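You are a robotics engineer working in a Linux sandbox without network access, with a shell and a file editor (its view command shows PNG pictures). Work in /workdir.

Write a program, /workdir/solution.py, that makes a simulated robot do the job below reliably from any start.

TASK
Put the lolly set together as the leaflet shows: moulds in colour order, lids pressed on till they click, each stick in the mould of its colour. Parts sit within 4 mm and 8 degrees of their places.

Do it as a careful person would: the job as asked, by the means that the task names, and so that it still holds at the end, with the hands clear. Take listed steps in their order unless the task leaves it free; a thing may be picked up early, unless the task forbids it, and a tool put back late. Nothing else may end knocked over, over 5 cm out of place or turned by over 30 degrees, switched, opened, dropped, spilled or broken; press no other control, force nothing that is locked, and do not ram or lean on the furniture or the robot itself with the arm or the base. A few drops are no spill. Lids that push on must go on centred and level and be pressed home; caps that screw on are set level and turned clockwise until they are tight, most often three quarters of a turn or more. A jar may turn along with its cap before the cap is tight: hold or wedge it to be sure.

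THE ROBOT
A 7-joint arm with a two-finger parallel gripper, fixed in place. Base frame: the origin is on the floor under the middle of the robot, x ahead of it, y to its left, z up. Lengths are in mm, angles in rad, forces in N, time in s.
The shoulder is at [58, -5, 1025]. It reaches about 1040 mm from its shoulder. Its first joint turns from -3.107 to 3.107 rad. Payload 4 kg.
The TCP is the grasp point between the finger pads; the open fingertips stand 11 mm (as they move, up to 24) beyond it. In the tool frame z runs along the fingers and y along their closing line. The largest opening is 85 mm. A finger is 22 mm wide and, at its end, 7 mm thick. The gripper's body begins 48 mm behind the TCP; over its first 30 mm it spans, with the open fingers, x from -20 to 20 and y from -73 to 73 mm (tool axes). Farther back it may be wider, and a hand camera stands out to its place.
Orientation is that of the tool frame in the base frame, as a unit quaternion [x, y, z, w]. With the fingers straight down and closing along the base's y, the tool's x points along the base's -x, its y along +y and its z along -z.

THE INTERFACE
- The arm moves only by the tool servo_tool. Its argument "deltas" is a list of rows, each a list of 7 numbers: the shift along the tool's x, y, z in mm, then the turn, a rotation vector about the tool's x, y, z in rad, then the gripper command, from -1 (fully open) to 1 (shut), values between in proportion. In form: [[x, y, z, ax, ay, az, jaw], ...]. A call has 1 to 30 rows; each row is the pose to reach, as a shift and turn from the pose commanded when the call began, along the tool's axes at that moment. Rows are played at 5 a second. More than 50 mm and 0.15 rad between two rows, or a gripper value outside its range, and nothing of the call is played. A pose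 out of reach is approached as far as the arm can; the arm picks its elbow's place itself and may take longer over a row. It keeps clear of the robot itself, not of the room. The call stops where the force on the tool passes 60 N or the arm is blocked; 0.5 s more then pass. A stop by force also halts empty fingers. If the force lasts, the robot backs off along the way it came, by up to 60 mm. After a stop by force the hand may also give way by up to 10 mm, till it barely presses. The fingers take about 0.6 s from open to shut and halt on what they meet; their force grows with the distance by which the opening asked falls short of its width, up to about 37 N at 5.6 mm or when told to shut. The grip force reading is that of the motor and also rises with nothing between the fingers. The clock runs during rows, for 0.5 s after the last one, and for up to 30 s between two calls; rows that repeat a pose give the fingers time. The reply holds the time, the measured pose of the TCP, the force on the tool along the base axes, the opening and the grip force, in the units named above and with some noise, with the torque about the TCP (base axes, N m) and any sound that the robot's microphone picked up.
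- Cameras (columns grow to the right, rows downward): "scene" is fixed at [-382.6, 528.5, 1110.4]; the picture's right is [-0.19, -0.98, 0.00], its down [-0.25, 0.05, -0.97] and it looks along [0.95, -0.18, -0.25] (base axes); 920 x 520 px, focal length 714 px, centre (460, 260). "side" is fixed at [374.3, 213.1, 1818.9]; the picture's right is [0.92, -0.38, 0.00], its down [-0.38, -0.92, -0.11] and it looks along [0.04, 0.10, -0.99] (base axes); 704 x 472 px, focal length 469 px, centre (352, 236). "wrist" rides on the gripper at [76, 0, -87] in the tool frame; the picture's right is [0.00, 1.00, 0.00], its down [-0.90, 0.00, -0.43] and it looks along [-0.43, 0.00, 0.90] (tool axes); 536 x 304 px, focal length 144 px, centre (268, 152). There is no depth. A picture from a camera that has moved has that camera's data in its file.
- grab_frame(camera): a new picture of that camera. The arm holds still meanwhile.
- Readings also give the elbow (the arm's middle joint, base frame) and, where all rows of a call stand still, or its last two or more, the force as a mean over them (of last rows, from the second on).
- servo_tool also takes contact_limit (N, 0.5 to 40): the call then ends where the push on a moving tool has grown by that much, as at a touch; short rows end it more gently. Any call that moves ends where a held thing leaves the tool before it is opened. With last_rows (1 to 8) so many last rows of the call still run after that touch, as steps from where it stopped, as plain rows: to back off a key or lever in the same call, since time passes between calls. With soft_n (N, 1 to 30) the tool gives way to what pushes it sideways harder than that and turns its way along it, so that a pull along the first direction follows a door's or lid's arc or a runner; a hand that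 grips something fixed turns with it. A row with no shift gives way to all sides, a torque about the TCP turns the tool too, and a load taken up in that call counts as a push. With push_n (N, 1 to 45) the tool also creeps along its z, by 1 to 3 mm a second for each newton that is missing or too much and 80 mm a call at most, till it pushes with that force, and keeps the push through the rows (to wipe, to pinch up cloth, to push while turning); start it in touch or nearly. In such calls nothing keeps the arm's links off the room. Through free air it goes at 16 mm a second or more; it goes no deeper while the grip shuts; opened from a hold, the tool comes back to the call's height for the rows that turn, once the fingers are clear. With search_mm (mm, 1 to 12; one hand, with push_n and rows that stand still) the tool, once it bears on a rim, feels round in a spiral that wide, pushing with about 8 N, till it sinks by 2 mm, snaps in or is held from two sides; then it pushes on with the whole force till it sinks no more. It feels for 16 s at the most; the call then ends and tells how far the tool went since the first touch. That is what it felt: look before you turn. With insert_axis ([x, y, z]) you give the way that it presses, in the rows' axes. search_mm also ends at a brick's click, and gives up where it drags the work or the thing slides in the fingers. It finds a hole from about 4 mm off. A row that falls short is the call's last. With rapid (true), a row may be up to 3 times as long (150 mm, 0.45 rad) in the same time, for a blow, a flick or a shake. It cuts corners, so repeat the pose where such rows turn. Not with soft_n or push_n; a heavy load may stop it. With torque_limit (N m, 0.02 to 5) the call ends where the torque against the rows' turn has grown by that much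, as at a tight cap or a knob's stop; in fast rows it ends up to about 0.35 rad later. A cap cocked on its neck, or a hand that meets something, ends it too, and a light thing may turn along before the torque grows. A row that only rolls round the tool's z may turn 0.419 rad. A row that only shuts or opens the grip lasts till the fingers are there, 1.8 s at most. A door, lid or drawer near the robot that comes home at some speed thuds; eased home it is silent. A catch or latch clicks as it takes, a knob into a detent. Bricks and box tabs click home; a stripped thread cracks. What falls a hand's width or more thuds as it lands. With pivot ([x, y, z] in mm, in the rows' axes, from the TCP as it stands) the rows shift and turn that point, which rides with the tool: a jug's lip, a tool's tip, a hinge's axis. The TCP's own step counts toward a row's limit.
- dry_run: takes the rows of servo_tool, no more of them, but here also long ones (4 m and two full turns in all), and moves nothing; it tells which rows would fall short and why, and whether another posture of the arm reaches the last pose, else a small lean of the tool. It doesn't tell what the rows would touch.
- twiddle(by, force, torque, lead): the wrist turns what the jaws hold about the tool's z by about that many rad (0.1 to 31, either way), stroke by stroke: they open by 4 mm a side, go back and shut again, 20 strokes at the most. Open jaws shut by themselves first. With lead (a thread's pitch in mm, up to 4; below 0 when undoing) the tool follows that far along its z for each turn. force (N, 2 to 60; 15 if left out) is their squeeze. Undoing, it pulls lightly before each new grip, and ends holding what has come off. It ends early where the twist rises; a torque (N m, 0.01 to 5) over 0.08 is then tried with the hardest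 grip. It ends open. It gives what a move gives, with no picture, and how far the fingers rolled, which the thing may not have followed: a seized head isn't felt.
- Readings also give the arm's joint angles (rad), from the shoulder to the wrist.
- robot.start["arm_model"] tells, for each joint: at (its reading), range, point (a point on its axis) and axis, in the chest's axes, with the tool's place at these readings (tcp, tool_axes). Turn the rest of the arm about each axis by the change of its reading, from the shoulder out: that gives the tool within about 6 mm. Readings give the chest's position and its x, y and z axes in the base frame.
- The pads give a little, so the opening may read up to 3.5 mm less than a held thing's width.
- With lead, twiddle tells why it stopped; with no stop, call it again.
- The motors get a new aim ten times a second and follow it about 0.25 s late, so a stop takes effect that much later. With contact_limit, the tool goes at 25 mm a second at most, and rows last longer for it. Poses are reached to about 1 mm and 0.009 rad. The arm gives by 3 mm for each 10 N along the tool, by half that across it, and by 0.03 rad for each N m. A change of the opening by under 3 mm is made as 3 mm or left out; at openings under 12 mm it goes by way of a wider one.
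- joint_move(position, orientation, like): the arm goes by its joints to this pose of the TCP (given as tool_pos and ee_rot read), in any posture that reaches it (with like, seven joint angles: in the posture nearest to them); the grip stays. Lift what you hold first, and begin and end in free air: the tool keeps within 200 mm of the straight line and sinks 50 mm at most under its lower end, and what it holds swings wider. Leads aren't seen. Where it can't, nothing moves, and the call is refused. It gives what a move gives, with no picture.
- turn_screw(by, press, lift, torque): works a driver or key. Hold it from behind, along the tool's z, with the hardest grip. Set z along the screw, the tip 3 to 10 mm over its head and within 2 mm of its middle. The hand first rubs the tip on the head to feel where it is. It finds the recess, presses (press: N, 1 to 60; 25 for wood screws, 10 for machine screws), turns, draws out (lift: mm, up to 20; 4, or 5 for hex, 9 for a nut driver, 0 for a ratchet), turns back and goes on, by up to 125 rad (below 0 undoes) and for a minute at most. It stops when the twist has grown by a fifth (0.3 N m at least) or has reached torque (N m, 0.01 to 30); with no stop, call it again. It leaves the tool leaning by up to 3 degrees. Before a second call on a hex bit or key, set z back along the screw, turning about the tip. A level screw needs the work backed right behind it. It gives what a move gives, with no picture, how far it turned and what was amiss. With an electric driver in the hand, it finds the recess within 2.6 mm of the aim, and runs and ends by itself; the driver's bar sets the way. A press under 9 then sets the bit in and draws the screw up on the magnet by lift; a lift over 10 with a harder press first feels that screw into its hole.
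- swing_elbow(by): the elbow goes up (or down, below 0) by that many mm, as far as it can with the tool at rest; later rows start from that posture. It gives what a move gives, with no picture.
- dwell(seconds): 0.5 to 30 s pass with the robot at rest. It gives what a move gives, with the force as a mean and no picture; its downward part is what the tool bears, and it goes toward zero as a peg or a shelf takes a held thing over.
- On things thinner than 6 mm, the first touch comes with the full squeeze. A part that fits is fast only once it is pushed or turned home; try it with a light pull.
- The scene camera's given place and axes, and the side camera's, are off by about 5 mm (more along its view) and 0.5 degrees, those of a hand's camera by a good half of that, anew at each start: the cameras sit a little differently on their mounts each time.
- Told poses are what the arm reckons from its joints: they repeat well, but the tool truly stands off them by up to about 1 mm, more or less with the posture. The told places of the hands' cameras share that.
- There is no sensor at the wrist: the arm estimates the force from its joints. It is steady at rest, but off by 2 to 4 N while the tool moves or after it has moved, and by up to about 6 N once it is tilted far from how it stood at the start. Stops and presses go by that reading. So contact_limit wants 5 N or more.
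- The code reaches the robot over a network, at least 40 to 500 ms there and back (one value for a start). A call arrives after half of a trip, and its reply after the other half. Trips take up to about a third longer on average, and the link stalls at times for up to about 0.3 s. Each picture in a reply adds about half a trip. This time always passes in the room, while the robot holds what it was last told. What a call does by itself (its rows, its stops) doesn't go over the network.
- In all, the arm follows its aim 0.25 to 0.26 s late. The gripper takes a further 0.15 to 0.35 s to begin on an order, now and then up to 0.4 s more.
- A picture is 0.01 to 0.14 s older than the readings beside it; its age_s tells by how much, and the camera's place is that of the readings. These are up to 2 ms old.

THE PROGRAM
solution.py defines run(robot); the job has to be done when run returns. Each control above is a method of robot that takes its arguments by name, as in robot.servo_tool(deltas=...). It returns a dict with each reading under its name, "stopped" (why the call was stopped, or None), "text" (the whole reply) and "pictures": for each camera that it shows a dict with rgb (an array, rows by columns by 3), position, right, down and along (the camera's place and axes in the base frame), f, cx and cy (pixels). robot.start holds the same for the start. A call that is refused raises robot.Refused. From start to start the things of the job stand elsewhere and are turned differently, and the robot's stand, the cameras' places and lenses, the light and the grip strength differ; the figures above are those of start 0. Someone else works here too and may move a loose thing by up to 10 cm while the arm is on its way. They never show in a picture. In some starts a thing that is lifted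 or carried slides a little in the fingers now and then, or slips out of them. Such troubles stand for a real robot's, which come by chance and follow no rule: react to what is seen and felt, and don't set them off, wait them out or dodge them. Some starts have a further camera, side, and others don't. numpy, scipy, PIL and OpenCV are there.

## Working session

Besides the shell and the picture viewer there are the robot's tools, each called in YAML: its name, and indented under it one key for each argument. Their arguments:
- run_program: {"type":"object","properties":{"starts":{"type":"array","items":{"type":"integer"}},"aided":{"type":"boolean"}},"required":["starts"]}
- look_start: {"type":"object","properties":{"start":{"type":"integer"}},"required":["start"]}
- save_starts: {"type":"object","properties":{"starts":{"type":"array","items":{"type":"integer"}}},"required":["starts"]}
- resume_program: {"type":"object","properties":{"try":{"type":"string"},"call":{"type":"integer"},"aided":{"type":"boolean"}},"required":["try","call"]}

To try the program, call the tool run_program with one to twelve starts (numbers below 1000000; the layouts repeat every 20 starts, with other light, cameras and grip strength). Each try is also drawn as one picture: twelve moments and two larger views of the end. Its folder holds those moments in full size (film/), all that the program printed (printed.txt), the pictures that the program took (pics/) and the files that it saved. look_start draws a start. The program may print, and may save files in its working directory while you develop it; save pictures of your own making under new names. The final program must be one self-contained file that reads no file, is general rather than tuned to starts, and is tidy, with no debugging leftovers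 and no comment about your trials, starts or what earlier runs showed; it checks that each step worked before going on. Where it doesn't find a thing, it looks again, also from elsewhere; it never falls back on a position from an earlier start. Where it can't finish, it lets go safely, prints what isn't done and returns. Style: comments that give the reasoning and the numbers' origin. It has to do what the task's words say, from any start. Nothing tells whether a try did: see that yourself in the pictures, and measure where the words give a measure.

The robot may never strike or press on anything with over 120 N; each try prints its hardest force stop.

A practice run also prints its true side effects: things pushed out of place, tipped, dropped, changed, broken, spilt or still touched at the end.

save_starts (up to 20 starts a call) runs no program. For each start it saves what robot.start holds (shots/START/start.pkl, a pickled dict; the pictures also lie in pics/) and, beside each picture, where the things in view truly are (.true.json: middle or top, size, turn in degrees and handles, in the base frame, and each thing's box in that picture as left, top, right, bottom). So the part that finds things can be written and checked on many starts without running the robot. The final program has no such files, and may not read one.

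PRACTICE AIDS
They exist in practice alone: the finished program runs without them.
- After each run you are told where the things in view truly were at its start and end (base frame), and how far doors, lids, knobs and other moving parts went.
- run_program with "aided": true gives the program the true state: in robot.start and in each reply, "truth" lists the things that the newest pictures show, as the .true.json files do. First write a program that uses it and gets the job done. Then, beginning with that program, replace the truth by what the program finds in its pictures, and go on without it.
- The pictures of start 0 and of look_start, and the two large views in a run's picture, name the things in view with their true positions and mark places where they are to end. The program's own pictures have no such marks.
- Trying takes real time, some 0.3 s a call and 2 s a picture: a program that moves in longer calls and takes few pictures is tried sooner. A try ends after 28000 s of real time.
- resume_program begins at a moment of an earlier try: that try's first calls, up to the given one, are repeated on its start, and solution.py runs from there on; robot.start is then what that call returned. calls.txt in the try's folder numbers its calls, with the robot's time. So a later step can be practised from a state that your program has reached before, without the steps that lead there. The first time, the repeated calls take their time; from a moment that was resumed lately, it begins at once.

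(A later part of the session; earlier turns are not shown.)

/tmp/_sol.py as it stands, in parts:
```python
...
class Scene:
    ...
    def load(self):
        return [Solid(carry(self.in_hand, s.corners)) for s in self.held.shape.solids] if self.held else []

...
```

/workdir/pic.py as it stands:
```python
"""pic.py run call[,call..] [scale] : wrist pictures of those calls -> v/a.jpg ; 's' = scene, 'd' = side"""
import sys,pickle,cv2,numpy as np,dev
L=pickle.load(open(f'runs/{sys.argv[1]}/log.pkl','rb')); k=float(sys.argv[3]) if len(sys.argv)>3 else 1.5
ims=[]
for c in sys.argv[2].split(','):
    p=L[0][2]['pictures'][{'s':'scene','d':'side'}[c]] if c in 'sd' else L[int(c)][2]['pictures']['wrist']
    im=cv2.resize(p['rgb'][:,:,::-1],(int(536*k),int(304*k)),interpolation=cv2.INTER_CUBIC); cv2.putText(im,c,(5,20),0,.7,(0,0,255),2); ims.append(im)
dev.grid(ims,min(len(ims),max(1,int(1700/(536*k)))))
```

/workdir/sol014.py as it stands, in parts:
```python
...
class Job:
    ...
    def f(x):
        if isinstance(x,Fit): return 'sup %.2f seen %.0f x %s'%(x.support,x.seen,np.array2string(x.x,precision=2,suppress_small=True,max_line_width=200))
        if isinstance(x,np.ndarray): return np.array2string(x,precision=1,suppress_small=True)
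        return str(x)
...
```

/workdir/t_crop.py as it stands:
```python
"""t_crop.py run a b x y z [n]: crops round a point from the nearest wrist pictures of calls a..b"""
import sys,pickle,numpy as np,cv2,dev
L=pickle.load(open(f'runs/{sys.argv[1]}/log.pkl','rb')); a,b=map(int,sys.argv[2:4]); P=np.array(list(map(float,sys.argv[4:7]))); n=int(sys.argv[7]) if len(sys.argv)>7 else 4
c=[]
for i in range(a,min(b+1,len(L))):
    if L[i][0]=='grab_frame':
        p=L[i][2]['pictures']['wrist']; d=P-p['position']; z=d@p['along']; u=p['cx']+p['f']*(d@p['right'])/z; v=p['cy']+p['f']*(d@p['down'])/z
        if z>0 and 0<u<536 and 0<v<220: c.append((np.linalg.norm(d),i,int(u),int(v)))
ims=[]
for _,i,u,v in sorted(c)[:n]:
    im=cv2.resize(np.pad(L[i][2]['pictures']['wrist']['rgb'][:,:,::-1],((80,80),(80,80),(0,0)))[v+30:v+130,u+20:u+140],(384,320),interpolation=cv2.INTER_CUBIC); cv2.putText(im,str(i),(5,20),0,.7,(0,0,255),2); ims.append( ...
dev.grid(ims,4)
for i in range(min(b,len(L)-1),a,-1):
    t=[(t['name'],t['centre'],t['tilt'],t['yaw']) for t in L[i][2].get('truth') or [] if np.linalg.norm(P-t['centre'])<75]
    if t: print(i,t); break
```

run_program:
  starts: [120,322,524,928,1231,1332,1433,1736]
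  aided: true

```text
start 120: the program ran to its end; ended at 1150 s after 641 calls; force stops 0; side effects: none; picture: runs/030_start120/film.png
truly, at the start (base frame, mm): lolly rack middle [482.0, 473.0, 773.0], turned -117.0 degrees; red lolly mould middle [380.0, 620.0, 793.0], turned -51.0 degrees; red lolly stick middle [714.0, 259.0, 800.0], turned -45.0 degrees; orange lolly mould middle [300.0, 680.0, 793.0], turned -98.0 degrees; orange lolly stick middle [814.0, 159.0, 800.0], turned -45.0 degrees; yellow lolly mould middle [355.0, 533.0, 793.0], turned -45.0 degrees; yellow lolly stick middle [681.0, 292.0, 800.0], turned -45.0 degrees; green lolly mould middle [214.0, 559.0, 793.0], turned -80.0 degrees; green lolly stick middle [782.0, 191.0, 800.0], turned -45.0 degrees; blue lolly mould middle [272.0, 523.0, 793.0], turned -90.0 degrees; blue lolly stick middle [748.0, 225.0, 800.0], turned -45.0 degrees; drip lid middle [721.0, 346.0, 755.0], turned -4.0 degrees; drip lid middle [613.0, 112.0, 755.0], turned -113.0 degrees; drip lid middle [665.0, 199.0, 755.0], turned 168.0 degrees; drip lid middle [704.0, 114.0, 755.0], turned -45.0 degrees; drip lid middle [763.0, 71.0, 755.0], turned -128.0 degrees
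truly, at the end (base frame, mm): lolly rack middle [482.0, 473.0, 773.0], turned -117.0 degrees; red lolly mould middle [528.0, 567.0, 796.0], turned -117.0 degrees; red lolly stick middle [528.0, 566.0, 839.0], turned 63.0 degrees; orange lolly mould middle [506.0, 520.0, 796.0], turned -117.0 degrees; orange lolly stick middle [505.0, 519.0, 839.0], turned 64.0 degrees; yellow lolly mould middle [482.0, 474.0, 796.0], turned 63.0 degrees; yellow lolly stick middle [482.0, 474.0, 839.0], turned 63.0 degrees; green lolly mould middle [458.0, 427.0, 796.0], turned -117.0 degrees; green lolly stick middle [457.0, 428.0, 839.0], turned -117.0 degrees; blue lolly mould middle [434.0, 380.0, 796.0], turned -117.0 degrees; blue lolly stick middle [434.0, 382.0, 839.0], turned -117.0 degrees; drip lid middle [435.0, 381.0, 839.0], turned 63.0 degrees; drip lid middle [458.0, 427.0, 839.0], turned -117.0 degrees; drip lid middle [528.0, 567.0, 839.0], turned -117.0 degrees; drip lid middle [506.0, 520.0, 839.0], turned 64.0 degrees; drip lid middle [482.0, 474.0, 839.0], turned -117.0 degrees
MODE drop
STRESS drop yellow mould [431. 497. 920.]
Looking again: drop.
The yellow mould has slipped out of the fingers.
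STRESS drop lid [544. 424. 895.]
Looking again: drop.
The lid has slipped out of the fingers.
STRESS drop yellow stick [531. 499. 981.]
Looking again: drop.
The yellow stick has slipped out of the fingers.
STRESS drop orange stick [797. 190. 985.]
Looking again: drop.
The orange stick has slipped out of the fingers.
The lolly set is put together.

start 322: the program ran to its end; ended at 1023 s after 562 calls; force stops 0; side effects: none; picture: runs/030_start322/film.png
truly, at the start (base frame, mm): lolly rack middle [452.0, 347.0, 773.0], turned -171.0 degrees; red lolly mould middle [213.0, 658.0, 793.0], turned -87.0 degrees; red lolly stick middle [645.0, 193.0, 800.0], turned -47.0 degrees; orange lolly mould middle [94.0, 559.0, 793.0], turned -122.0 degrees; orange lolly stick middle [740.0, 90.0, 800.0], turned -47.0 degrees; yellow lolly mould middle [354.0, 515.0, 793.0], turned 164.0 degrees; yellow lolly stick middle [613.0, 228.0, 800.0], turned -47.0 degrees; green lolly mould middle [296.0, 585.0, 793.0], turned 88.0 degrees; green lolly stick middle [710.0, 123.0, 800.0], turned -47.0 degrees; blue lolly mould middle [180.0, 463.0, 793.0], turned 66.0 degrees; blue lolly stick middle [677.0, 159.0, 800.0], turned -47.0 degrees; drip lid middle [536.0, 175.0, 755.0], turned -41.0 degrees; drip lid middle [614.0, 147.0, 755.0], turned -68.0 degrees; drip lid middle [635.0, 71.0, 755.0], turned -21.0 degrees; drip lid middle [544.0, 18.0, 755.0], turned -73.0 degrees; drip lid middle [620.0, -38.0, 755.0], turned -153.0 degrees
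truly, at the end (base frame, mm): lolly rack middle [452.0, 347.0, 773.0], turned -171.0 degrees; red lolly mould middle [554.0, 362.0, 796.0], turned -171.0 degrees; red lolly stick middle [554.0, 362.0, 839.0], turned 8.0 degrees; orange lolly mould middle [503.0, 355.0, 796.0], turned -171.0 degrees; orange lolly stick middle [503.0, 355.0, 839.0], turned 9.0 degrees; yellow lolly mould middle [452.0, 346.0, 796.0], turned -172.0 degrees; yellow lolly stick middle [452.0, 346.0, 839.0], turned 9.0 degrees; green lolly mould middle [400.0, 340.0, 796.0], turned 8.0 degrees; green lolly stick middle [401.0, 340.0, 839.0], turned 8.0 degrees; blue lolly mould middle [349.0, 330.0, 796.0], turned -172.0 degrees; blue lolly stick middle [349.0, 331.0, 839.0], turned 8.0 degrees; drip lid middle [452.0, 346.0, 839.0], turned 9.0 degrees; drip lid middle [349.0, 330.0, 839.0], turned -172.0 degrees; drip lid middle [554.0, 362.0, 839.0], turned 9.0 degrees; drip lid middle [503.0, 355.0, 839.0], turned 9.0 degrees; drip lid middle [400.0, 340.0, 839.0], turned -171.0 degrees
MODE drop
STRESS drop blue mould [332. 406. 935.]
Looking again: drop.
The blue mould has slipped out of the fingers.
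STRESS drop lid [589.  65. 818.]
Looking again: drop.
The lid has slipped out of the fingers.
Looking again: the lid is not where it was.
STRESS drop lid [593. 157. 819.]
Looking again: drop.
The lid has slipped out of the fingers.
STRESS drop blue stick [673. 256. 880.]
Looking again: drop.
The blue stick has slipped out of the fingers.
The lolly set is put together.

start 524: the program ran to its end; ended at 1027 s after 563 calls; force stops 0; side effects: none; picture: runs/030_start524/film.png
truly, at the start (base frame, mm): lolly rack middle [562.0, 246.0, 773.0], turned 44.0 degrees; red lolly mould middle [238.0, 368.0, 793.0], turned 174.0 degrees; red lolly stick middle [742.0, 78.0, 800.0], turned -42.0 degrees; orange lolly mould middle [177.0, 426.0, 793.0], turned 44.0 degrees; orange lolly stick middle [847.0, -16.0, 800.0], turned -42.0 degrees; yellow lolly mould middle [335.0, 286.0, 793.0], turned 51.0 degrees; yellow lolly stick middle [707.0, 109.0, 800.0], turned -42.0 degrees; green lolly mould middle [443.0, 442.0, 793.0], turned -35.0 degrees; green lolly stick middle [814.0, 14.0, 800.0], turned -42.0 degrees; blue lolly mould middle [305.0, 512.0, 793.0], turned -23.0 degrees; blue lolly stick middle [777.0, 47.0, 800.0], turned -42.0 degrees; drip lid middle [645.0, 73.0, 755.0], turned 49.0 degrees; drip lid middle [719.0, 36.0, 755.0], turned -130.0 degrees; drip lid middle [708.0, -98.0, 755.0], turned -115.0 degrees; drip lid middle [685.0, -150.0, 751.0], turned -128.0 degrees; drip lid middle [866.0, 31.0, 755.0], turned 47.0 degrees
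truly, at the end (base frame, mm): lolly rack middle [562.0, 246.0, 773.0], turned 44.0 degrees; red lolly mould middle [487.0, 173.0, 796.0], turned -136.0 degrees; red lolly stick middle [488.0, 173.0, 839.0], turned -136.0 degrees; orange lolly mould middle [525.0, 208.0, 796.0], turned 44.0 degrees; orange lolly stick middle [525.0, 208.0, 839.0], turned -136.0 degrees; yellow lolly mould middle [563.0, 246.0, 796.0], turned 44.0 degrees; yellow lolly stick middle [563.0, 247.0, 839.0], turned -136.0 degrees; green lolly mould middle [599.0, 281.0, 796.0], turned 44.0 degrees; green lolly stick middle [599.0, 281.0, 839.0], turned 44.0 degrees; blue lolly mould middle [635.0, 318.0, 796.0], turned 44.0 degrees; blue lolly stick middle [636.0, 318.0, 839.0], turned -137.0 degrees; drip lid middle [563.0, 246.0, 839.0], turned -136.0 degrees; drip lid middle [599.0, 281.0, 839.0], turned -136.0 degrees; drip lid middle [487.0, 173.0, 839.0], turned -136.0 degrees; drip lid middle [525.0, 208.0, 839.0], turned -136.0 degrees; drip lid middle [635.0, 318.0, 839.0], turned 44.0 degrees
MODE drop
STRESS drop yellow mould [568. 256. 932.]
Looking again: drop.
The yellow mould has slipped out of the fingers.
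STRESS drop lid [683. 226. 802.]
Looking again: drop.
The lid has slipped out of the fingers.
STRESS drop orange stick [717. 128. 989.]
Looking again: drop.
The orange stick has slipped out of the fingers.
STRESS drop yellow stick [562. 246. 993.]
Looking again: drop.
The yellow stick has slipped out of the fingers.
The lolly set is put together.

start 928: the program ran to its end; ended at 924 s after 527 calls; force stops 0; side effects: none; picture: runs/030_start928/film.png
truly, at the start (base frame, mm): lolly rack middle [524.0, 285.0, 773.0], turned -67.0 degrees; red lolly mould middle [344.0, 530.0, 793.0], turned 24.0 degrees; red lolly stick middle [714.0, 117.0, 800.0], turned -45.0 degrees; orange lolly mould middle [163.0, 496.0, 793.0], turned -164.0 degrees; orange lolly stick middle [814.0, 17.0, 800.0], turned -45.0 degrees; yellow lolly mould middle [388.0, 426.0, 793.0], turned 30.0 degrees; yellow lolly stick middle [681.0, 150.0, 800.0], turned -45.0 degrees; green lolly mould middle [229.0, 392.0, 793.0], turned -59.0 degrees; green lolly stick middle [782.0, 49.0, 800.0], turned -45.0 degrees; blue lolly mould middle [437.0, 482.0, 793.0], turned -20.0 degrees; blue lolly stick middle [748.0, 84.0, 800.0], turned -45.0 degrees; drip lid middle [566.0, 63.0, 755.0], turned -152.0 degrees; drip lid middle [651.0, -79.0, 755.0], turned 8.0 degrees; drip lid middle [669.0, 54.0, 755.0], turned -50.0 degrees; drip lid middle [838.0, 61.0, 755.0], turned 50.0 degrees; drip lid middle [741.0, 3.0, 755.0], turned -111.0 degrees
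truly, at the end (base frame, mm): lolly rack middle [524.0, 285.0, 773.0], turned -67.0 degrees; red lolly mould middle [484.0, 382.0, 796.0], turned 113.0 degrees; red lolly stick middle [484.0, 382.0, 839.0], turned -68.0 degrees; orange lolly mould middle [504.0, 334.0, 796.0], turned -67.0 degrees; orange lolly stick middle [503.0, 334.0, 839.0], turned -68.0 degrees; yellow lolly mould middle [524.0, 285.0, 796.0], turned 113.0 degrees; yellow lolly stick middle [523.0, 284.0, 839.0], turned -67.0 degrees; green lolly mould middle [543.0, 238.0, 796.0], turned -67.0 degrees; green lolly stick middle [543.0, 237.0, 839.0], turned -68.0 degrees; blue lolly mould middle [564.0, 188.0, 796.0], turned -67.0 degrees; blue lolly stick middle [564.0, 188.0, 839.0], turned -68.0 degrees; drip lid middle [504.0, 334.0, 839.0], turned -67.0 degrees; drip lid middle [484.0, 382.0, 839.0], turned 112.0 degrees; drip lid middle [543.0, 238.0, 839.0], turned 113.0 degrees; drip lid middle [564.0, 188.0, 839.0], turned -68.0 degrees; drip lid middle [524.0, 285.0, 839.0], turned -67.0 degrees
MODE drop
STRESS drop green mould [545. 237. 941.]
Looking again: drop.
The green mould has slipped out of the fingers.
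STRESS drop lid [741.   1. 909.]
Looking again: drop.
The lid has slipped out of the fingers.
STRESS drop orange stick [811.  12. 908.]
Looking again: drop.
The orange stick has slipped out of the fingers.
Looking again: the fingers missed the lid.
The lolly set is put together.

start 1231: the program ran to its end; ended at 1634 s after 644 calls; force stops 0; side effects: none; picture: runs/030_start1231/film.png
truly, at the start (base frame, mm): lolly rack middle [388.0, 317.0, 773.0], turned 180.0 degrees; red lolly mould middle [134.0, 645.0, 785.0], turned 138.0 degrees; red lolly stick middle [638.0, 194.0, 800.0], turned -51.0 degrees; orange lolly mould middle [149.0, 491.0, 793.0], turned -51.0 degrees; orange lolly stick middle [727.0, 85.0, 800.0], turned -51.0 degrees; yellow lolly mould middle [366.0, 531.0, 793.0], turned 171.0 degrees; yellow lolly stick middle [608.0, 231.0, 800.0], turned -51.0 degrees; green lolly mould middle [325.0, 583.0, 793.0], turned 120.0 degrees; green lolly stick middle [698.0, 120.0, 800.0], turned -51.0 degrees; blue lolly mould middle [184.0, 431.0, 793.0], turned 10.0 degrees; blue lolly stick middle [667.0, 158.0, 800.0], turned -51.0 degrees; drip lid middle [523.0, 160.0, 755.0], turned -51.0 degrees; drip lid middle [633.0, 83.0, 755.0], turned -19.0 degrees; drip lid middle [574.0, 21.0, 755.0], turned -172.0 degrees; drip lid middle [515.0, 62.0, 755.0], turned -57.0 degrees; drip lid middle [658.0, -20.0, 753.0], turned -34.0 degrees
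truly, at the end (base frame, mm): lolly rack middle [388.0, 317.0, 773.0], turned 180.0 degrees; red lolly mould middle [492.0, 316.0, 796.0], turned 0.0 degrees; red lolly stick middle [492.0, 317.0, 839.0], turned 0.0 degrees; orange lolly mould middle [439.0, 316.0, 796.0], turned 180.0 degrees; orange lolly stick middle [439.0, 316.0, 839.0], turned 0.0 degrees; yellow lolly mould middle [388.0, 318.0, 796.0], turned 180.0 degrees; yellow lolly stick middle [389.0, 317.0, 840.0], turned -1.0 degrees; green lolly mould middle [335.0, 317.0, 796.0], turned 0.0 degrees; green lolly stick middle [334.0, 318.0, 839.0], turned 0.0 degrees; blue lolly mould middle [285.0, 317.0, 796.0], turned -1.0 degrees; blue lolly stick middle [667.0, 158.0, 800.0], turned -51.0 degrees; drip lid middle [585.0, 274.0, 766.0], turned -99.0 degrees; drip lid middle [335.0, 317.0, 839.0], turned 180.0 degrees; drip lid middle [492.0, 316.0, 839.0], turned -180.0 degrees; drip lid middle [439.0, 316.0, 839.0], turned 0.0 degrees; drip lid middle [389.0, 318.0, 840.0], turned 0.0 degrees
MODE drop
STRESS drop yellow mould [421. 413. 902.]
Looking again: drop.
The yellow mould has slipped out of the fingers.
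STRESS drop lid [545. 288. 902.]
Looking again: drop.
The lid has slipped out of the fingers.
Looking again: the lid is not where it was.
Looking again: the lid can't be found.
Looking again: the lid can't be found.
Looking again: the lid can't be found.
STRESS drop red stick [642. 318. 884.]
Looking again: drop.
The red stick has slipped out of the fingers.
Not done: blue stick, lid.

start 1332: the program ran to its end; ended at 2506 s after 1340 calls; force stops 0; side effects: none; picture: runs/030_start1332/film.png
truly, at the start (base frame, mm): lolly rack middle [326.0, 408.0, 773.0], turned 50.0 degrees; red lolly mould middle [164.0, 508.0, 793.0], turned 43.0 degrees; red lolly stick middle [577.0, 259.0, 800.0], turned -47.0 degrees; orange lolly mould middle [96.0, 552.0, 793.0], turned 14.0 degrees; orange lolly stick middle [673.0, 156.0, 800.0], turned -47.0 degrees; yellow lolly mould middle [280.0, 583.0, 793.0], turned 147.0 degrees; yellow lolly stick middle [545.0, 293.0, 800.0], turned -47.0 degrees; green lolly mould middle [125.0, 739.0, 793.0], turned -110.0 degrees; green lolly stick middle [642.0, 189.0, 800.0], turned -47.0 degrees; blue lolly mould middle [210.0, 682.0, 793.0], turned 28.0 degrees; blue lolly stick middle [609.0, 225.0, 800.0], turned -47.0 degrees; drip lid middle [429.0, 234.0, 754.0], turned -102.0 degrees; drip lid middle [719.0, 177.0, 755.0], turned -164.0 degrees; drip lid middle [469.0, 112.0, 755.0], turned 130.0 degrees; drip lid middle [528.0, 33.0, 755.0], turned -33.0 degrees; drip lid middle [560.0, 105.0, 755.0], turned -145.0 degrees
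truly, at the end (base frame, mm): lolly rack middle [326.0, 408.0, 773.0], turned 50.0 degrees; red lolly mould middle [259.0, 329.0, 796.0], turned 50.0 degrees; red lolly stick middle [259.0, 329.0, 839.0], turned 50.0 degrees; orange lolly mould middle [293.0, 367.0, 796.0], turned 50.0 degrees; orange lolly stick middle [294.0, 367.0, 839.0], turned 50.0 degrees; yellow lolly mould middle [326.0, 406.0, 796.0], turned 50.0 degrees; yellow lolly stick middle [328.0, 408.0, 839.0], turned 50.0 degrees; green lolly mould middle [359.0, 447.0, 796.0], turned -130.0 degrees; green lolly stick middle [359.0, 448.0, 839.0], turned 49.0 degrees; blue lolly mould middle [394.0, 487.0, 796.0], turned 50.0 degrees; blue lolly stick middle [394.0, 487.0, 839.0], turned 50.0 degrees; drip lid middle [394.0, 487.0, 839.0], turned 50.0 degrees; drip lid middle [359.0, 447.0, 839.0], turned -131.0 degrees; drip lid middle [259.0, 329.0, 839.0], turned -130.0 degrees; drip lid middle [327.0, 408.0, 839.0], turned 50.0 degrees; drip lid middle [293.0, 367.0, 839.0], turned -130.0 degrees
MODE drop
STRESS drop yellow mould [326. 407. 933.]
Looking again: drop.
The yellow mould has slipped out of the fingers.
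STRESS drop lid [522.  76. 802.]
Looking again: drop.
The lid has slipped out of the fingers.
STRESS drop lid [429. 462. 900.]
Looking again: drop.
The lid has slipped out of the fingers.
Looking again: the lid does not sit as it should.
STRESS drop green stick [457. 454. 921.]
Looking again: drop.
The green stick has slipped out of the fingers.
Looking again: the green stick does not sit as it should.
Looking again: the green stick does not sit as it should.
Looking again: the blue stick has been moved.
Looking again: the green stick does not sit as it should.
Looking again: the green stick is not where it was.
Looking again: the arm stopped on its way: stopped in row 1: the held thing left the tool; the commanded pose is now the measured one.
The green stick has slipped out of the fingers.
Looking again: the green stick does not sit as it should.
Looking again: the green stick does not sit as it should.
Looking again: the green stick does not sit as it should.
Looking again: the arm stopped on its way: stopped in row 21: the held thing left the tool; the commanded pose is now the measured one.
The green stick has slipped out of the fingers.
The lolly set is put together.

start 1433: the program ran to its end; ended at 1790 s after 964 calls; force stops 0; side effects: none; picture: runs/030_start1433/film.png
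truly, at the start (base frame, mm): lolly rack middle [429.0, 499.0, 773.0], turned 50.0 degrees; red lolly mould middle [243.0, 497.0, 793.0], turned 124.0 degrees; red lolly stick middle [679.0, 294.0, 800.0], turned -45.0 degrees; orange lolly mould middle [134.0, 668.0, 793.0], turned 26.0 degrees; orange lolly stick middle [779.0, 194.0, 800.0], turned -45.0 degrees; yellow lolly mould middle [369.0, 610.0, 793.0], turned -38.0 degrees; yellow lolly stick middle [646.0, 327.0, 800.0], turned -45.0 degrees; green lolly mould middle [279.0, 750.0, 793.0], turned -112.0 degrees; green lolly stick middle [747.0, 226.0, 800.0], turned -45.0 degrees; blue lolly mould middle [318.0, 660.0, 793.0], turned -53.0 degrees; blue lolly stick middle [712.0, 261.0, 800.0], turned -45.0 degrees; drip lid middle [516.0, 234.0, 755.0], turned 155.0 degrees; drip lid middle [633.0, 203.0, 755.0], turned -55.0 degrees; drip lid middle [822.0, 175.0, 751.0], turned -47.0 degrees; drip lid middle [554.0, 168.0, 755.0], turned -104.0 degrees; drip lid middle [664.0, 38.0, 752.0], turned -61.0 degrees
truly, at the end (base frame, mm): lolly rack middle [429.0, 499.0, 773.0], turned 50.0 degrees; red lolly mould middle [364.0, 419.0, 796.0], turned 50.0 degrees; red lolly stick middle [364.0, 420.0, 839.0], turned 51.0 degrees; orange lolly mould middle [396.0, 458.0, 796.0], turned 50.0 degrees; orange lolly stick middle [683.0, 480.0, 746.0], turned 110.0 degrees; yellow lolly mould middle [429.0, 499.0, 796.0], turned -130.0 degrees; yellow lolly stick middle [429.0, 499.0, 839.0], turned 50.0 degrees; green lolly mould middle [464.0, 539.0, 796.0], turned -130.0 degrees; green lolly stick middle [464.0, 539.0, 839.0], turned 50.0 degrees; blue lolly mould middle [496.0, 579.0, 796.0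], turned -130.0 degrees; blue lolly stick middle [496.0, 579.0, 839.0], turned 51.0 degrees; drip lid middle [364.0, 419.0, 839.0], turned -130.0 degrees; drip lid middle [429.0, 499.0, 839.0], turned 51.0 degrees; drip lid middle [496.0, 579.0, 839.0], turned 51.0 degrees; drip lid middle [396.0, 458.0, 839.0], turned -130.0 degrees; drip lid middle [464.0, 539.0, 839.0], turned 50.0 degrees
MODE drop
STRESS drop orange mould [367. 545. 932.]
Looking again: drop.
The orange mould has slipped out of the fingers.
STRESS drop lid [511. 348. 800.]
Looking again: drop.
The lid has slipped out of the fingers.
STRESS drop lid [507. 428. 857.]
Looking again: drop.
The lid has slipped out of the fingers.
Looking again: the arm stopped on its way: stopped in row 5: the held thing left the tool; the commanded pose is now the measured one.
The lid has slipped out of the fingers.
Looking again: the lid does not sit as it should.
Looking again: the lid does not sit as it should.
Looking again: the arm stopped on its way: stopped in row 26: the held thing left the tool; the commanded pose is now the measured one.
The orange stick has slipped out of the fingers.
STRESS drop yellow stick [470. 495. 982.]
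Looking again: drop.
The yellow stick has slipped out of the fingers.
Looking again: the fingertips met something behind the orange stick.
Looking again: the fingertips met something behind the orange stick.
Looking again: the fingertips met something behind the orange stick.
Looking again: the fingertips met something behind the orange stick.
Looking again: the orange stick can't be taken.
Looking again: the orange stick can't be taken.
Looking again: the orange stick can't be taken.
Not done: orange stick.

start 1736: the program ran to its end; ended at 2593 s after 1010 calls; force stops 0; side effects: none; picture: runs/030_start1736/film.png
truly, at the start (base frame, mm): lolly rack middle [507.0, 284.0, 773.0], turned -174.0 degrees; red lolly mould middle [350.0, 540.0, 793.0], turned 161.0 degrees; red lolly stick middle [714.0, 117.0, 800.0], turned -45.0 degrees; orange lolly mould middle [395.0, 483.0, 793.0], turned -141.0 degrees; orange lolly stick middle [814.0, 17.0, 800.0], turned -45.0 degrees; yellow lolly mould middle [509.0, 424.0, 751.0], turned 153.0 degrees; yellow lolly stick middle [681.0, 150.0, 800.0], turned -45.0 degrees; green lolly mould middle [235.0, 372.0, 793.0], turned 67.0 degrees; green lolly stick middle [782.0, 49.0, 800.0], turned -45.0 degrees; blue lolly mould middle [152.0, 472.0, 793.0], turned -8.0 degrees; blue lolly stick middle [748.0, 84.0, 800.0], turned -45.0 degrees; drip lid middle [569.0, 97.0, 752.0], turned -41.0 degrees; drip lid middle [649.0, 11.0, 755.0], turned -82.0 degrees; drip lid middle [575.0, -22.0, 755.0], turned 80.0 degrees; drip lid middle [775.0, -41.0, 755.0], turned 165.0 degrees; drip lid middle [670.0, -121.0, 754.0], turned -112.0 degrees
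truly, at the end (base frame, mm): lolly rack middle [507.0, 284.0, 773.0], turned -174.0 degrees; red lolly mould middle [610.0, 296.0, 796.0], turned 7.0 degrees; red lolly stick middle [611.0, 296.0, 839.0], turned -173.0 degrees; orange lolly mould middle [584.0, 380.0, 751.0], turned -151.0 degrees; orange lolly stick middle [814.0, 18.0, 800.0], turned -45.0 degrees; yellow lolly mould middle [506.0, 284.0, 796.0], turned 6.0 degrees; yellow lolly stick middle [506.0, 284.0, 839.0], turned 7.0 degrees; green lolly mould middle [456.0, 279.0, 796.0], turned 7.0 degrees; green lolly stick middle [457.0, 279.0, 839.0], turned -173.0 degrees; blue lolly mould middle [405.0, 273.0, 796.0], turned 6.0 degrees; blue lolly stick middle [405.0, 274.0, 839.0], turned 7.0 degrees; drip lid middle [456.0, 279.0, 839.0], turned 7.0 degrees; drip lid middle [506.0, 284.0, 839.0], turned 7.0 degrees; drip lid middle [405.0, 273.0, 839.0], turned -173.0 degrees; drip lid middle [673.0, 96.0, 755.0], turned 18.0 degrees; drip lid middle [610.0, 296.0, 839.0], turned 7.0 degrees
MODE drop
Looking again: the arm stopped on its way: stopped in row 13: the held thing left the tool; the commanded pose is now the measured one.
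The red mould has slipped out of the fingers.
STRESS drop orange mould [504. 355. 937.]
Looking again: drop.
The orange mould has slipped out of the fingers.
Looking again: the orange mould can't be taken.
Looking again: the orange mould can't be taken.
Looking again: the orange mould can't be taken.
Looking again: the lid is not where it was.
STRESS drop lid [529. 251. 902.]
Looking again: drop.
The lid has slipped out of the fingers.
Looking again: the arm stopped on its way: stopped in row 14: the held thing left the tool; the commanded pose is now the measured one.
The lid has slipped out of the fingers.
Looking again: the lid does not sit as it should.
Looking again: the lid does not sit as it should.
Looking again: the lid does not sit as it should.
STRESS drop red stick [716. 213. 886.]
Looking again: drop.
The red stick has slipped out of the fingers.
Looking again: the arm stopped on its way: stopped in row 7: the held thing left the tool; the commanded pose is now the measured one.
The red stick has slipped out of the fingers.
STRESS drop green stick [779.  63. 915.]
Looking again: drop.
The green stick has slipped out of the fingers.
Not done: orange mould, orange stick, lid.
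```

```bash
cd /workdir; grep -n "trouble" runs/030_start1231/log.txt runs/030_start1433/log.txt runs/030_start1736/log.txt runs/030_start1332/log.txt | sed 's/runs.030_start//; s/log.txt//; s/trouble //' | cut -c1-75; wc -l drop4.txt; grep -v "left 0" drop4.txt | cut -c1-200
```

```text
1231/:93:86 drop
1231/:276:265 drop
1231/:576:302 the lid is not where it was
1231/:1019:394 the lid can't be found
1231/:1309:425 the lid can't be found
1231/:1574:455 the lid can't be found
1231/:1831:500 drop
1433/:99:80 drop
1433/:248:229 drop
1433/:389:325 drop
1433/:463:364 the arm stopped on its way: stopped in row 5: the held thing 
1433/:557:413 the lid does not sit as it should
1433/:658:461 the lid does not sit as it should
1433/:735:543 the arm stopped on its way: stopped in row 26: the held thing
1433/:864:684 drop
1433/:973:798 the fingertips met something behind the orange stick
1433/:987:824 the fingertips met something behind the orange stick
1433/:1002:850 the fingertips met something behind the orange stick
1433/:1016:876 the fingertips met something behind the orange stick
1433/:1029:897 the orange stick can't be taken
1433/:1042:918 the orange stick can't be taken
1433/:1055:939 the orange stick can't be taken
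1736/:76:58 the arm stopped on its way: stopped in row 13: the held thing l
1736/:153:134 drop
1736/:269:259 the orange mould can't be taken
1736/:295:280 the orange mould can't be taken
1736/:321:301 the orange mould can't be taken
1736/:393:367 the lid is not where it was
1736/:496:440 drop
1736/:584:481 the arm stopped on its way: stopped in row 14: the held thing
1736/:714:546 the lid does not sit as it should
1736/:834:614 the lid does not sit as it should
1736/:874:652 the lid does not sit as it should
1736/:923:708 drop
1736/:1030:804 the arm stopped on its way: stopped in row 7: the held thing
1736/:1130:901 drop
1332/:76:86 drop
1332/:185:206 drop
1332/:290:272 drop
1332/:459:406 the lid does not sit as it should
1332/:633:543 drop
1332/:899:653 the green stick does not sit as it should
1332/:1136:748 the green stick does not sit as it should
1332/:1179:792 the blue stick has been moved
1332/:1211:835 the green stick does not sit as it should
1332/:1243:869 the green stick is not where it was
1332/:1336:912 the arm stopped on its way: stopped in row 1: the held thing
1332/:1420:1001 the green stick does not sit as it should
1332/:1474:1068 the green stick does not sit as it should
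1332/:1574:1174 the green stick does not sit as it should
1332/:1609:1217 the arm stopped on its way: stopped in row 21: the held thi
80 drop4.txt
122 L2 yellow stick t90 r605 rack 19:.. <the yellow stick can't be taken> left 1 worst 23s
151 L11 red stick t90 r580 block 1:.... <the red stick can't be taken> left 1 worst 17s
```

```bash
cd /workdir; python t_crop.py 030_start1231 395 425 585 274 766; cp v/a.jpg v/1.jpg; python t_crop.py 030_start1433 770 800 683 480 746; cp v/a.jpg v/2.jpg; python t_crop.py 030_start1736 134 170 584 380 751; cp v/a.jpg v/3.jpg; python -c "
import cv2,numpy as np
cv2.imwrite('v/a.jpg',np.vstack([cv2.imread(f'v/{k}.jpg') for k in (1,2,3)]))"; grep "lid? .*-> \[5[789].\.. *2[678].\." runs/030_start1231/log.txt | cut -c1-90 | head; python - <<'E'
import pickle,re
L=pickle.load(open('runs/030_start1332/log.pkl','rb'))
for l in open('runs/030_start1332/log.txt'):
    if 'insert green stick' in l:
        i=int(l.split()[0]); f=lambda i:[(t['centre'],t['tilt']) for t in L[i][2].get('truth') or [] if t['name']=='green lolly stick']
        print(l.strip()[:70],L[i][2]['gripper_width'],f(i),'->',f(i+3))
E
```

```text
425 [('yellow lolly stick', [608.0, 231.0, 800.0], 1, -51.0), ('drip lid', [585.0, 274.0, 766.0], 90, -99.0)]
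800 [('orange lolly stick', [683.0, 480.0, 746.0], 90, 110.0)]
170 [('orange lolly mould', [584.0, 380.0, 751.0], 88, -151.0)]
286 lid? [596.4 268.4 789.2] -> [597.2 269.4 798.8] 94 0 sup 0.17 seen 159 x [-0.15 -0.25 
323 lid? [588.9 260.9 789.2] -> [591.2 260.5 787.7] 4 0.22 sup 0.26 seen 209 x [ 0.93  0.3
416 lid? [596.4 273.4 789.2] -> [597.7 270.2 791.5] 43 0.16 sup 0.20 seen 185 x [ 0.04 -0.
446 lid? [573.9 260.9 789.2] -> [572.3 263.1 787.2] 47 0.12 sup 0.15 seen 189 x [ 0.44  0.
476 lid? [591.4 265.9 789.2] -> [591.  260.7 785.6] 1 0.22 sup 0.27 seen 205 x [ 0.14 -0.2
521 lid? [596.4 273.4 789.2] -> [597.6 271.1 791.4] 42 0 sup 0.20 seen 187 x [ 0.14  0.18 
532 lid? [581.4 285.9 789.2] -> [581.  286.  782.9] 171 0 sup 0.27 seen 206 x [ 0.17  0.08
640 lid? [573.9 280.9 789.2] -> [574.7 283.4 787.3] 162 0 sup 0.18 seen 131 x [-0.01 -0.05
640 lid? [576.4 263.4 789.2] -> [581.  266.9 787.8] 90 0.13 sup 0.17 seen 142 x [ 0.26  0.
587 insert green stick (0, 0) -0.3 [-1.7  2.2  2.1] 4.0 20.1 [([484.0, 178.0, 753.0], 85)] -> [([484.0, 177.0, 754.0], 90)]
607 insert green stick (0, 0) 28.8 [-3.2  2.8 -1. ] 52.0 20.1 [([544.0, 295.0, 832.0], 4)] -> [([544.0, 295.0, 847.0], 4)]
612 insert green stick (0, 0) 29.1 [-3.3  3.  -0.7] 52.0 20.1 [([544.0, 295.0, 832.0], 4)] -> [([544.0, 295.0, 847.0], 3)]
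617 insert green stick (0.7, 0) 29.3 [-2.7  1.1 -0.7] 52.0 20.1 [([543.0, 295.0, 832.0], 3)] -> [([544.0, 295.0, 847.0], 3)]
622 insert green stick (-0.7, 0) 29.2 [-2.7  1.8  1.2] 52.0 20.1 [([544.0, 294.0, 832.0], 3)] -> [([544.0, 295.0, 847.0], 3)]
631 insert green stick (0, 0.8) 21.5 [-1.1  2.9 -1.1] 30.0 20.1 [([555.0, 281.0, 830.0], 20)] -> [([556.0, 282.0, 852.0], 19)]
636 insert green stick (0, -0.8) 21.5 [-1.6  2.3  2.2] 30.0 20.1 [([557.0, 283.0, 830.0], 20)] -> [([557.0, 282.0, 852.0], 20)]
641 insert green stick (1.3, 0) 21.3 [-2.2  1.6  0.5] 30.0 20.1 [([555.0, 283.0, 829.0], 20)] -> [([557.0, 281.0, 852.0], 20)]
650 insert green stick (-1.3, 0) 12.7 [-2.7  3.1  1.1] 36.0 20.1 [([556.0, 282.0, 831.0], 14)] -> [([414.0, 399.0, 750.0], 94)]
695 insert green stick (0, 0) 1.0 [1.2 3.3 0.8] 3.0 20.1 [([484.0, 178.0, 753.0], 85)] -> [([484.0, 177.0, 754.0], 90)]
714 insert green stick (0, 0) 27.3 [-1.8  1.3  0.7] 53.0 20.1 [([544.0, 295.0, 832.0], 3)] -> [([544.0, 296.0, 849.0], 3)]
719 insert green stick (0, 0) 27.3 [-3.3  1.6  1. ] 53.0 20.1 [([545.0, 295.0, 832.0], 3)] -> [([544.0, 295.0, 849.0], 3)]
724 insert green stick (0.7, 0) 27.5 [-4.1  1.   1.8] 53.0 20.1 [([546.0, 294.0, 832.0], 3)] -> [([544.0, 295.0, 849.0], 3)]
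729 insert green stick (-0.7, 0) 27.3 [-2.6  1.7  0.2] 53.0 20.1 [([543.0, 296.0, 832.0], 3)] -> [([544.0, 296.0, 849.0], 3)]
738 insert green stick (0, 0.8) 18.5 [-1.6  1.2  0.6] 36.0 20.1 [([555.0, 285.0, 831.0], 14)] -> [([554.0, 285.0, 857.0], 14)]
745 insert green stick (0, -0.8) 11.9 [-2.6  0.8  0.7] 37.0 20.1 [([553.0, 283.0, 831.0], 13)] -> [([413.0, 436.0, 752.0], 96)]
813 insert green stick (0, 0) 10.2 [ 0.1  3.1 -0.8] 10.0 20.1 [([484.0, 179.0, 759.0], 77)] -> [([486.0, 176.0, 754.0], 90)]
832 insert green stick (0, 0) -0.5 [0.9 4.6 0.8] 45.0 20.1 [([578.0, 261.0, 801.0], 1)] -> [([635.0, 256.0, 754.0], 90)]
954 insert green stick (0, 0) 3.5 [0.2 2.9 0.9] 2.0 20.1 [([479.0, 188.0, 753.0], 84)] -> [([479.0, 188.0, 754.0], 90)]
973 insert green stick (0, 0) 32.6 [-1.8  1.7 -0.5] 44.0 20.1 [([577.0, 259.0, 833.0], 0)] -> [([577.0, 259.0, 844.0], 0)]
978 insert green stick (0, 0) 32.5 [-1.9  0.9 -0.6] 44.0 20.1 [([578.0, 259.0, 833.0], 0)] -> [([578.0, 259.0, 844.0], 0)]
983 insert green stick (0.7, 0) 32.2 [-2.   1.2  0.3] 44.0 20.1 [([577.0, 260.0, 833.0], 0)] -> [([577.0, 259.0, 844.0], 0)]
988 insert green stick (-0.7, 0) 32.3 [-1.4  1.9 -1.4] 45.0 20.1 [([579.0, 258.0, 833.0], 0)] -> [([578.0, 259.0, 844.0], 0)]
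993 insert green stick (0, 0.8) 32.3 [-2.1  0.8 -0.4] 45.0 20.1 [([576.0, 258.0, 833.0], 0)] -> [([578.0, 259.0, 844.0], 0)]
998 insert green stick (0, -0.8) 0.1 [-0.5  3.8  1.1] 45.0 20.1 [([581.0, 262.0, 801.0], 1)] -> [([641.0, 284.0, 754.0], 90)]
1045 insert green stick (0, 0) -0.0 [-1.3  2.   2.8] 1.0 20.1 [([479.0, 189.0, 754.0], 87)] -> [([479.0, 189.0, 754.0], 90)]
1065 insert green stick (0, 0) -2.7 [-2.2  2.5 -0.2] 50.0 20.1 [([545.0, 294.0, 798.0], 1)] -> [([604.0, 308.0, 754.0], 90)]
1114 insert green stick (0, 0) 0.3 [-0.4  2.1  4.7] 1.0 20.1 [([558.0, 99.0, 754.0], 90)] -> [([557.0, 99.0, 754.0], 90)]
1134 insert green stick (0, 0) 33.4 [-2.2  2.6  0.5] 45.0 20.1 [([578.0, 259.0, 833.0], 0)] -> [([578.0, 259.0, 843.0], 1)]
1140 insert green stick (0, 0) 33.1 [-1.8  1.2 -0.6] 45.0 20.1 [([578.0, 259.0, 833.0], 1)] -> [([578.0, 259.0, 843.0], 0)]
1145 insert green stick (0.7, 0) 33.3 [-2.3  1.   0.7] 45.0 20.1 [([577.0, 260.0, 833.0], 1)] -> [([578.0, 259.0, 843.0], 1)]
1150 insert green stick (-0.7, 0) 33.4 [-2.8  4.1 -0.2] 45.0 20.1 [([579.0, 258.0, 833.0], 1)] -> [([578.0, 259.0, 843.0], 1)]
1155 insert green stick (0, 0.8) 33.4 [-2.9  3.3 -0.2] 46.0 20.1 [([577.0, 257.0, 833.0], 1)] -> [([578.0, 259.0, 843.0], 0)]
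1160 insert green stick (0, -0.8) 28.8 [-2.5  3.1 -1.2] 46.0 20.1 [([579.0, 262.0, 828.0], 1)] -> [([578.0, 259.0, 843.0], 0)]
1165 insert green stick (1.3, 0) 28.5 [-1.8  2.5  0. ] 45.0 20.1 [([577.0, 262.0, 828.0], 1)] -> [([578.0, 259.0, 843.0], 1)]
1170 insert green stick (-1.3, 0) 1.4 [-0.9  4.9  3.9] 45.0 20.1 [([581.0, 259.0, 801.0], 1)] -> [([547.0, 308.0, 749.0], 93)]
1260 insert green stick (0, 0) 1.3 [0.7 2.7 1.1] 15.0 20.5 [([558.0, 99.0, 755.0], 90)] -> [([558.0, 99.0, 754.0], 90)]
1279 insert green stick (0, 0) -0.8 [-1.5  2.8  2.2] 45.0 20.1 [([579.0, 260.0, 801.0], 1)] -> [([580.0, 261.0, 801.0], 1)]
1295 insert green stick (0, 0) -0.3 [0.2 4.  2. ] 0.0 11.9 [([359.0, 448.0, 839.0], 1)] -> [([359.0, 448.0, 839.0], 0)]
```

View /workdir/v/a.jpg

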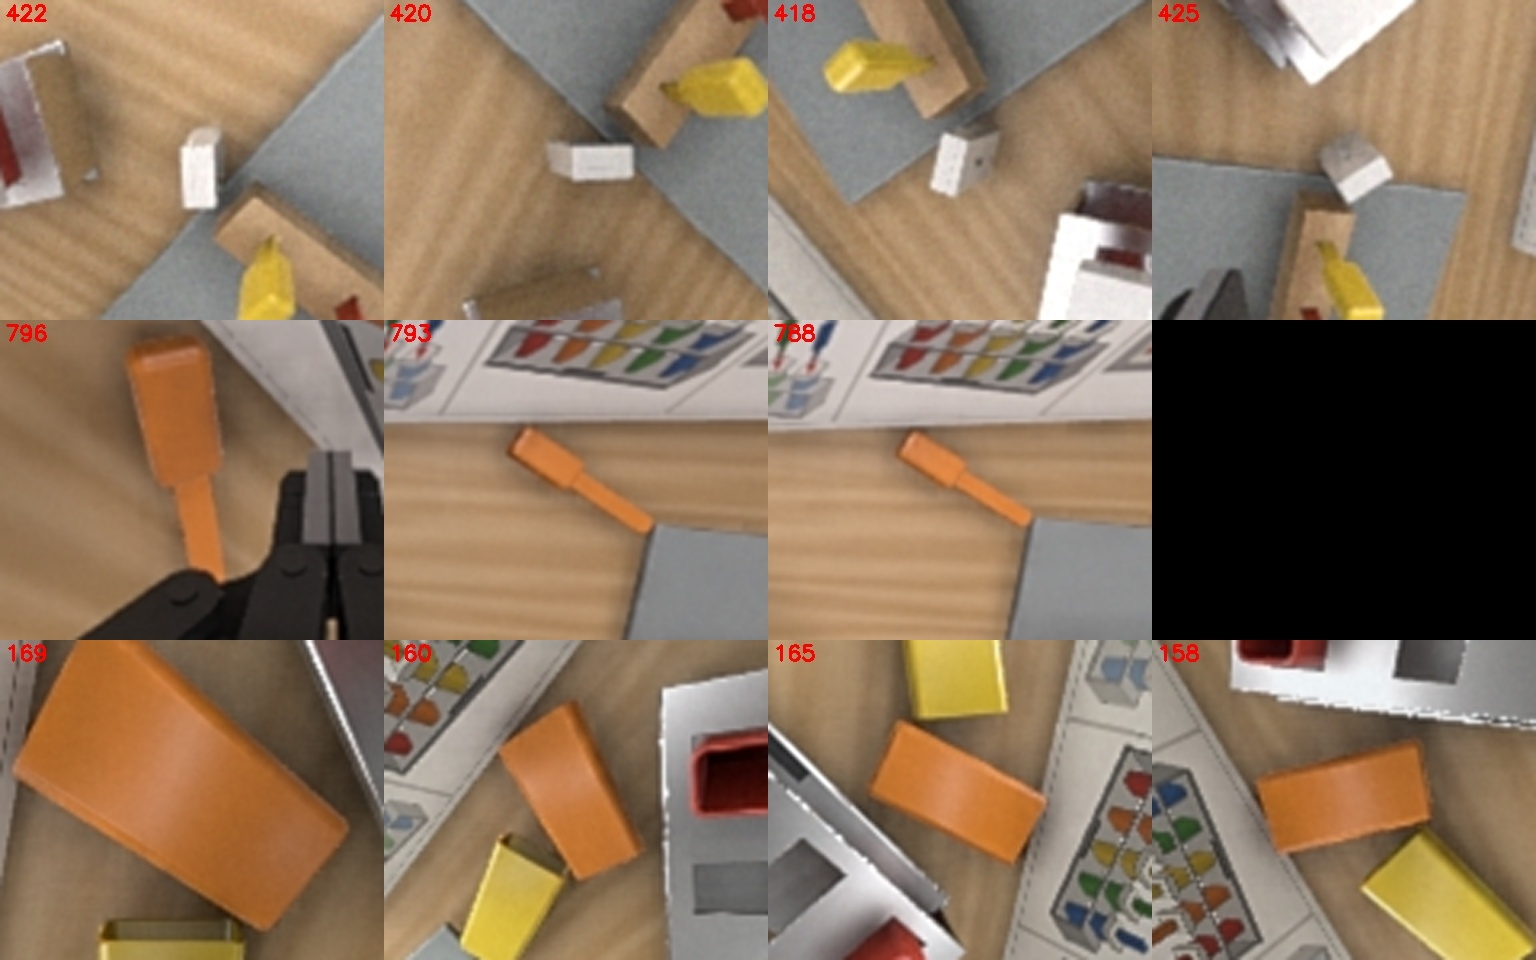

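```bash
cd /workdir; python - <<'E'
import pickle,re
L=pickle.load(open('runs/030_start1332/log.pkl','rb'))
for i in list(range(829,836))+list(range(995,1002)):
    r=L[i][2]; print(i,L[i][0],r.get('tool_pos'),r.get('gripper_width'),[(t['centre'],t['tilt'],t['yaw']) for t in r.get('truth') or [] if t['name']=='green lolly stick'])
E
python pic.py 030_start1332 605,830,835,996 1.5
```

```text
829 servo_tool [590.3, 245.6, 892.2] 20.1 [([577.0, 259.0, 845.0], 1, -46.0)]
830 grab_frame None None [([577.0, 259.0, 845.0], 1, -46.0)]
831 servo_tool [589.8, 245.3, 884.6] 20.1 [([577.0, 260.0, 837.0], 1, -46.0)]
832 servo_tool [591.1, 246.2, 847.9] 20.1 [([578.0, 261.0, 801.0], 1, -47.0)]
833 servo_tool [589.9, 245.2, 846.8] 37.0 [([635.0, 255.0, 759.0], 90, 35.0)]
834 servo_tool [590.3, 244.8, 892.3] 37.0 [([635.0, 256.0, 754.0], 90, 72.0)]
835 grab_frame None None [([635.0, 256.0, 754.0], 90, 72.0)]
995 servo_tool [590.8, 245.6, 891.8] 20.1 [([578.0, 259.0, 844.0], 0, -47.0)]
996 grab_frame None None [([578.0, 259.0, 844.0], 0, -47.0)]
997 servo_tool [591.9, 246.4, 883.9] 20.1 [([579.0, 261.0, 836.0], 0, -47.0)]
998 servo_tool [592.7, 247.7, 848.3] 20.1 [([581.0, 262.0, 801.0], 1, -47.0)]
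999 servo_tool [591.8, 246.8, 846.4] 37.0 [([589.0, 256.0, 800.0], 12, -47.0)]
1000 servo_tool [592.1, 246.7, 891.7] 37.0 [([641.0, 284.0, 754.0], 90, 74.0)]
1001 grab_frame None None [([641.0, 284.0, 754.0], 90, 74.0)]
```

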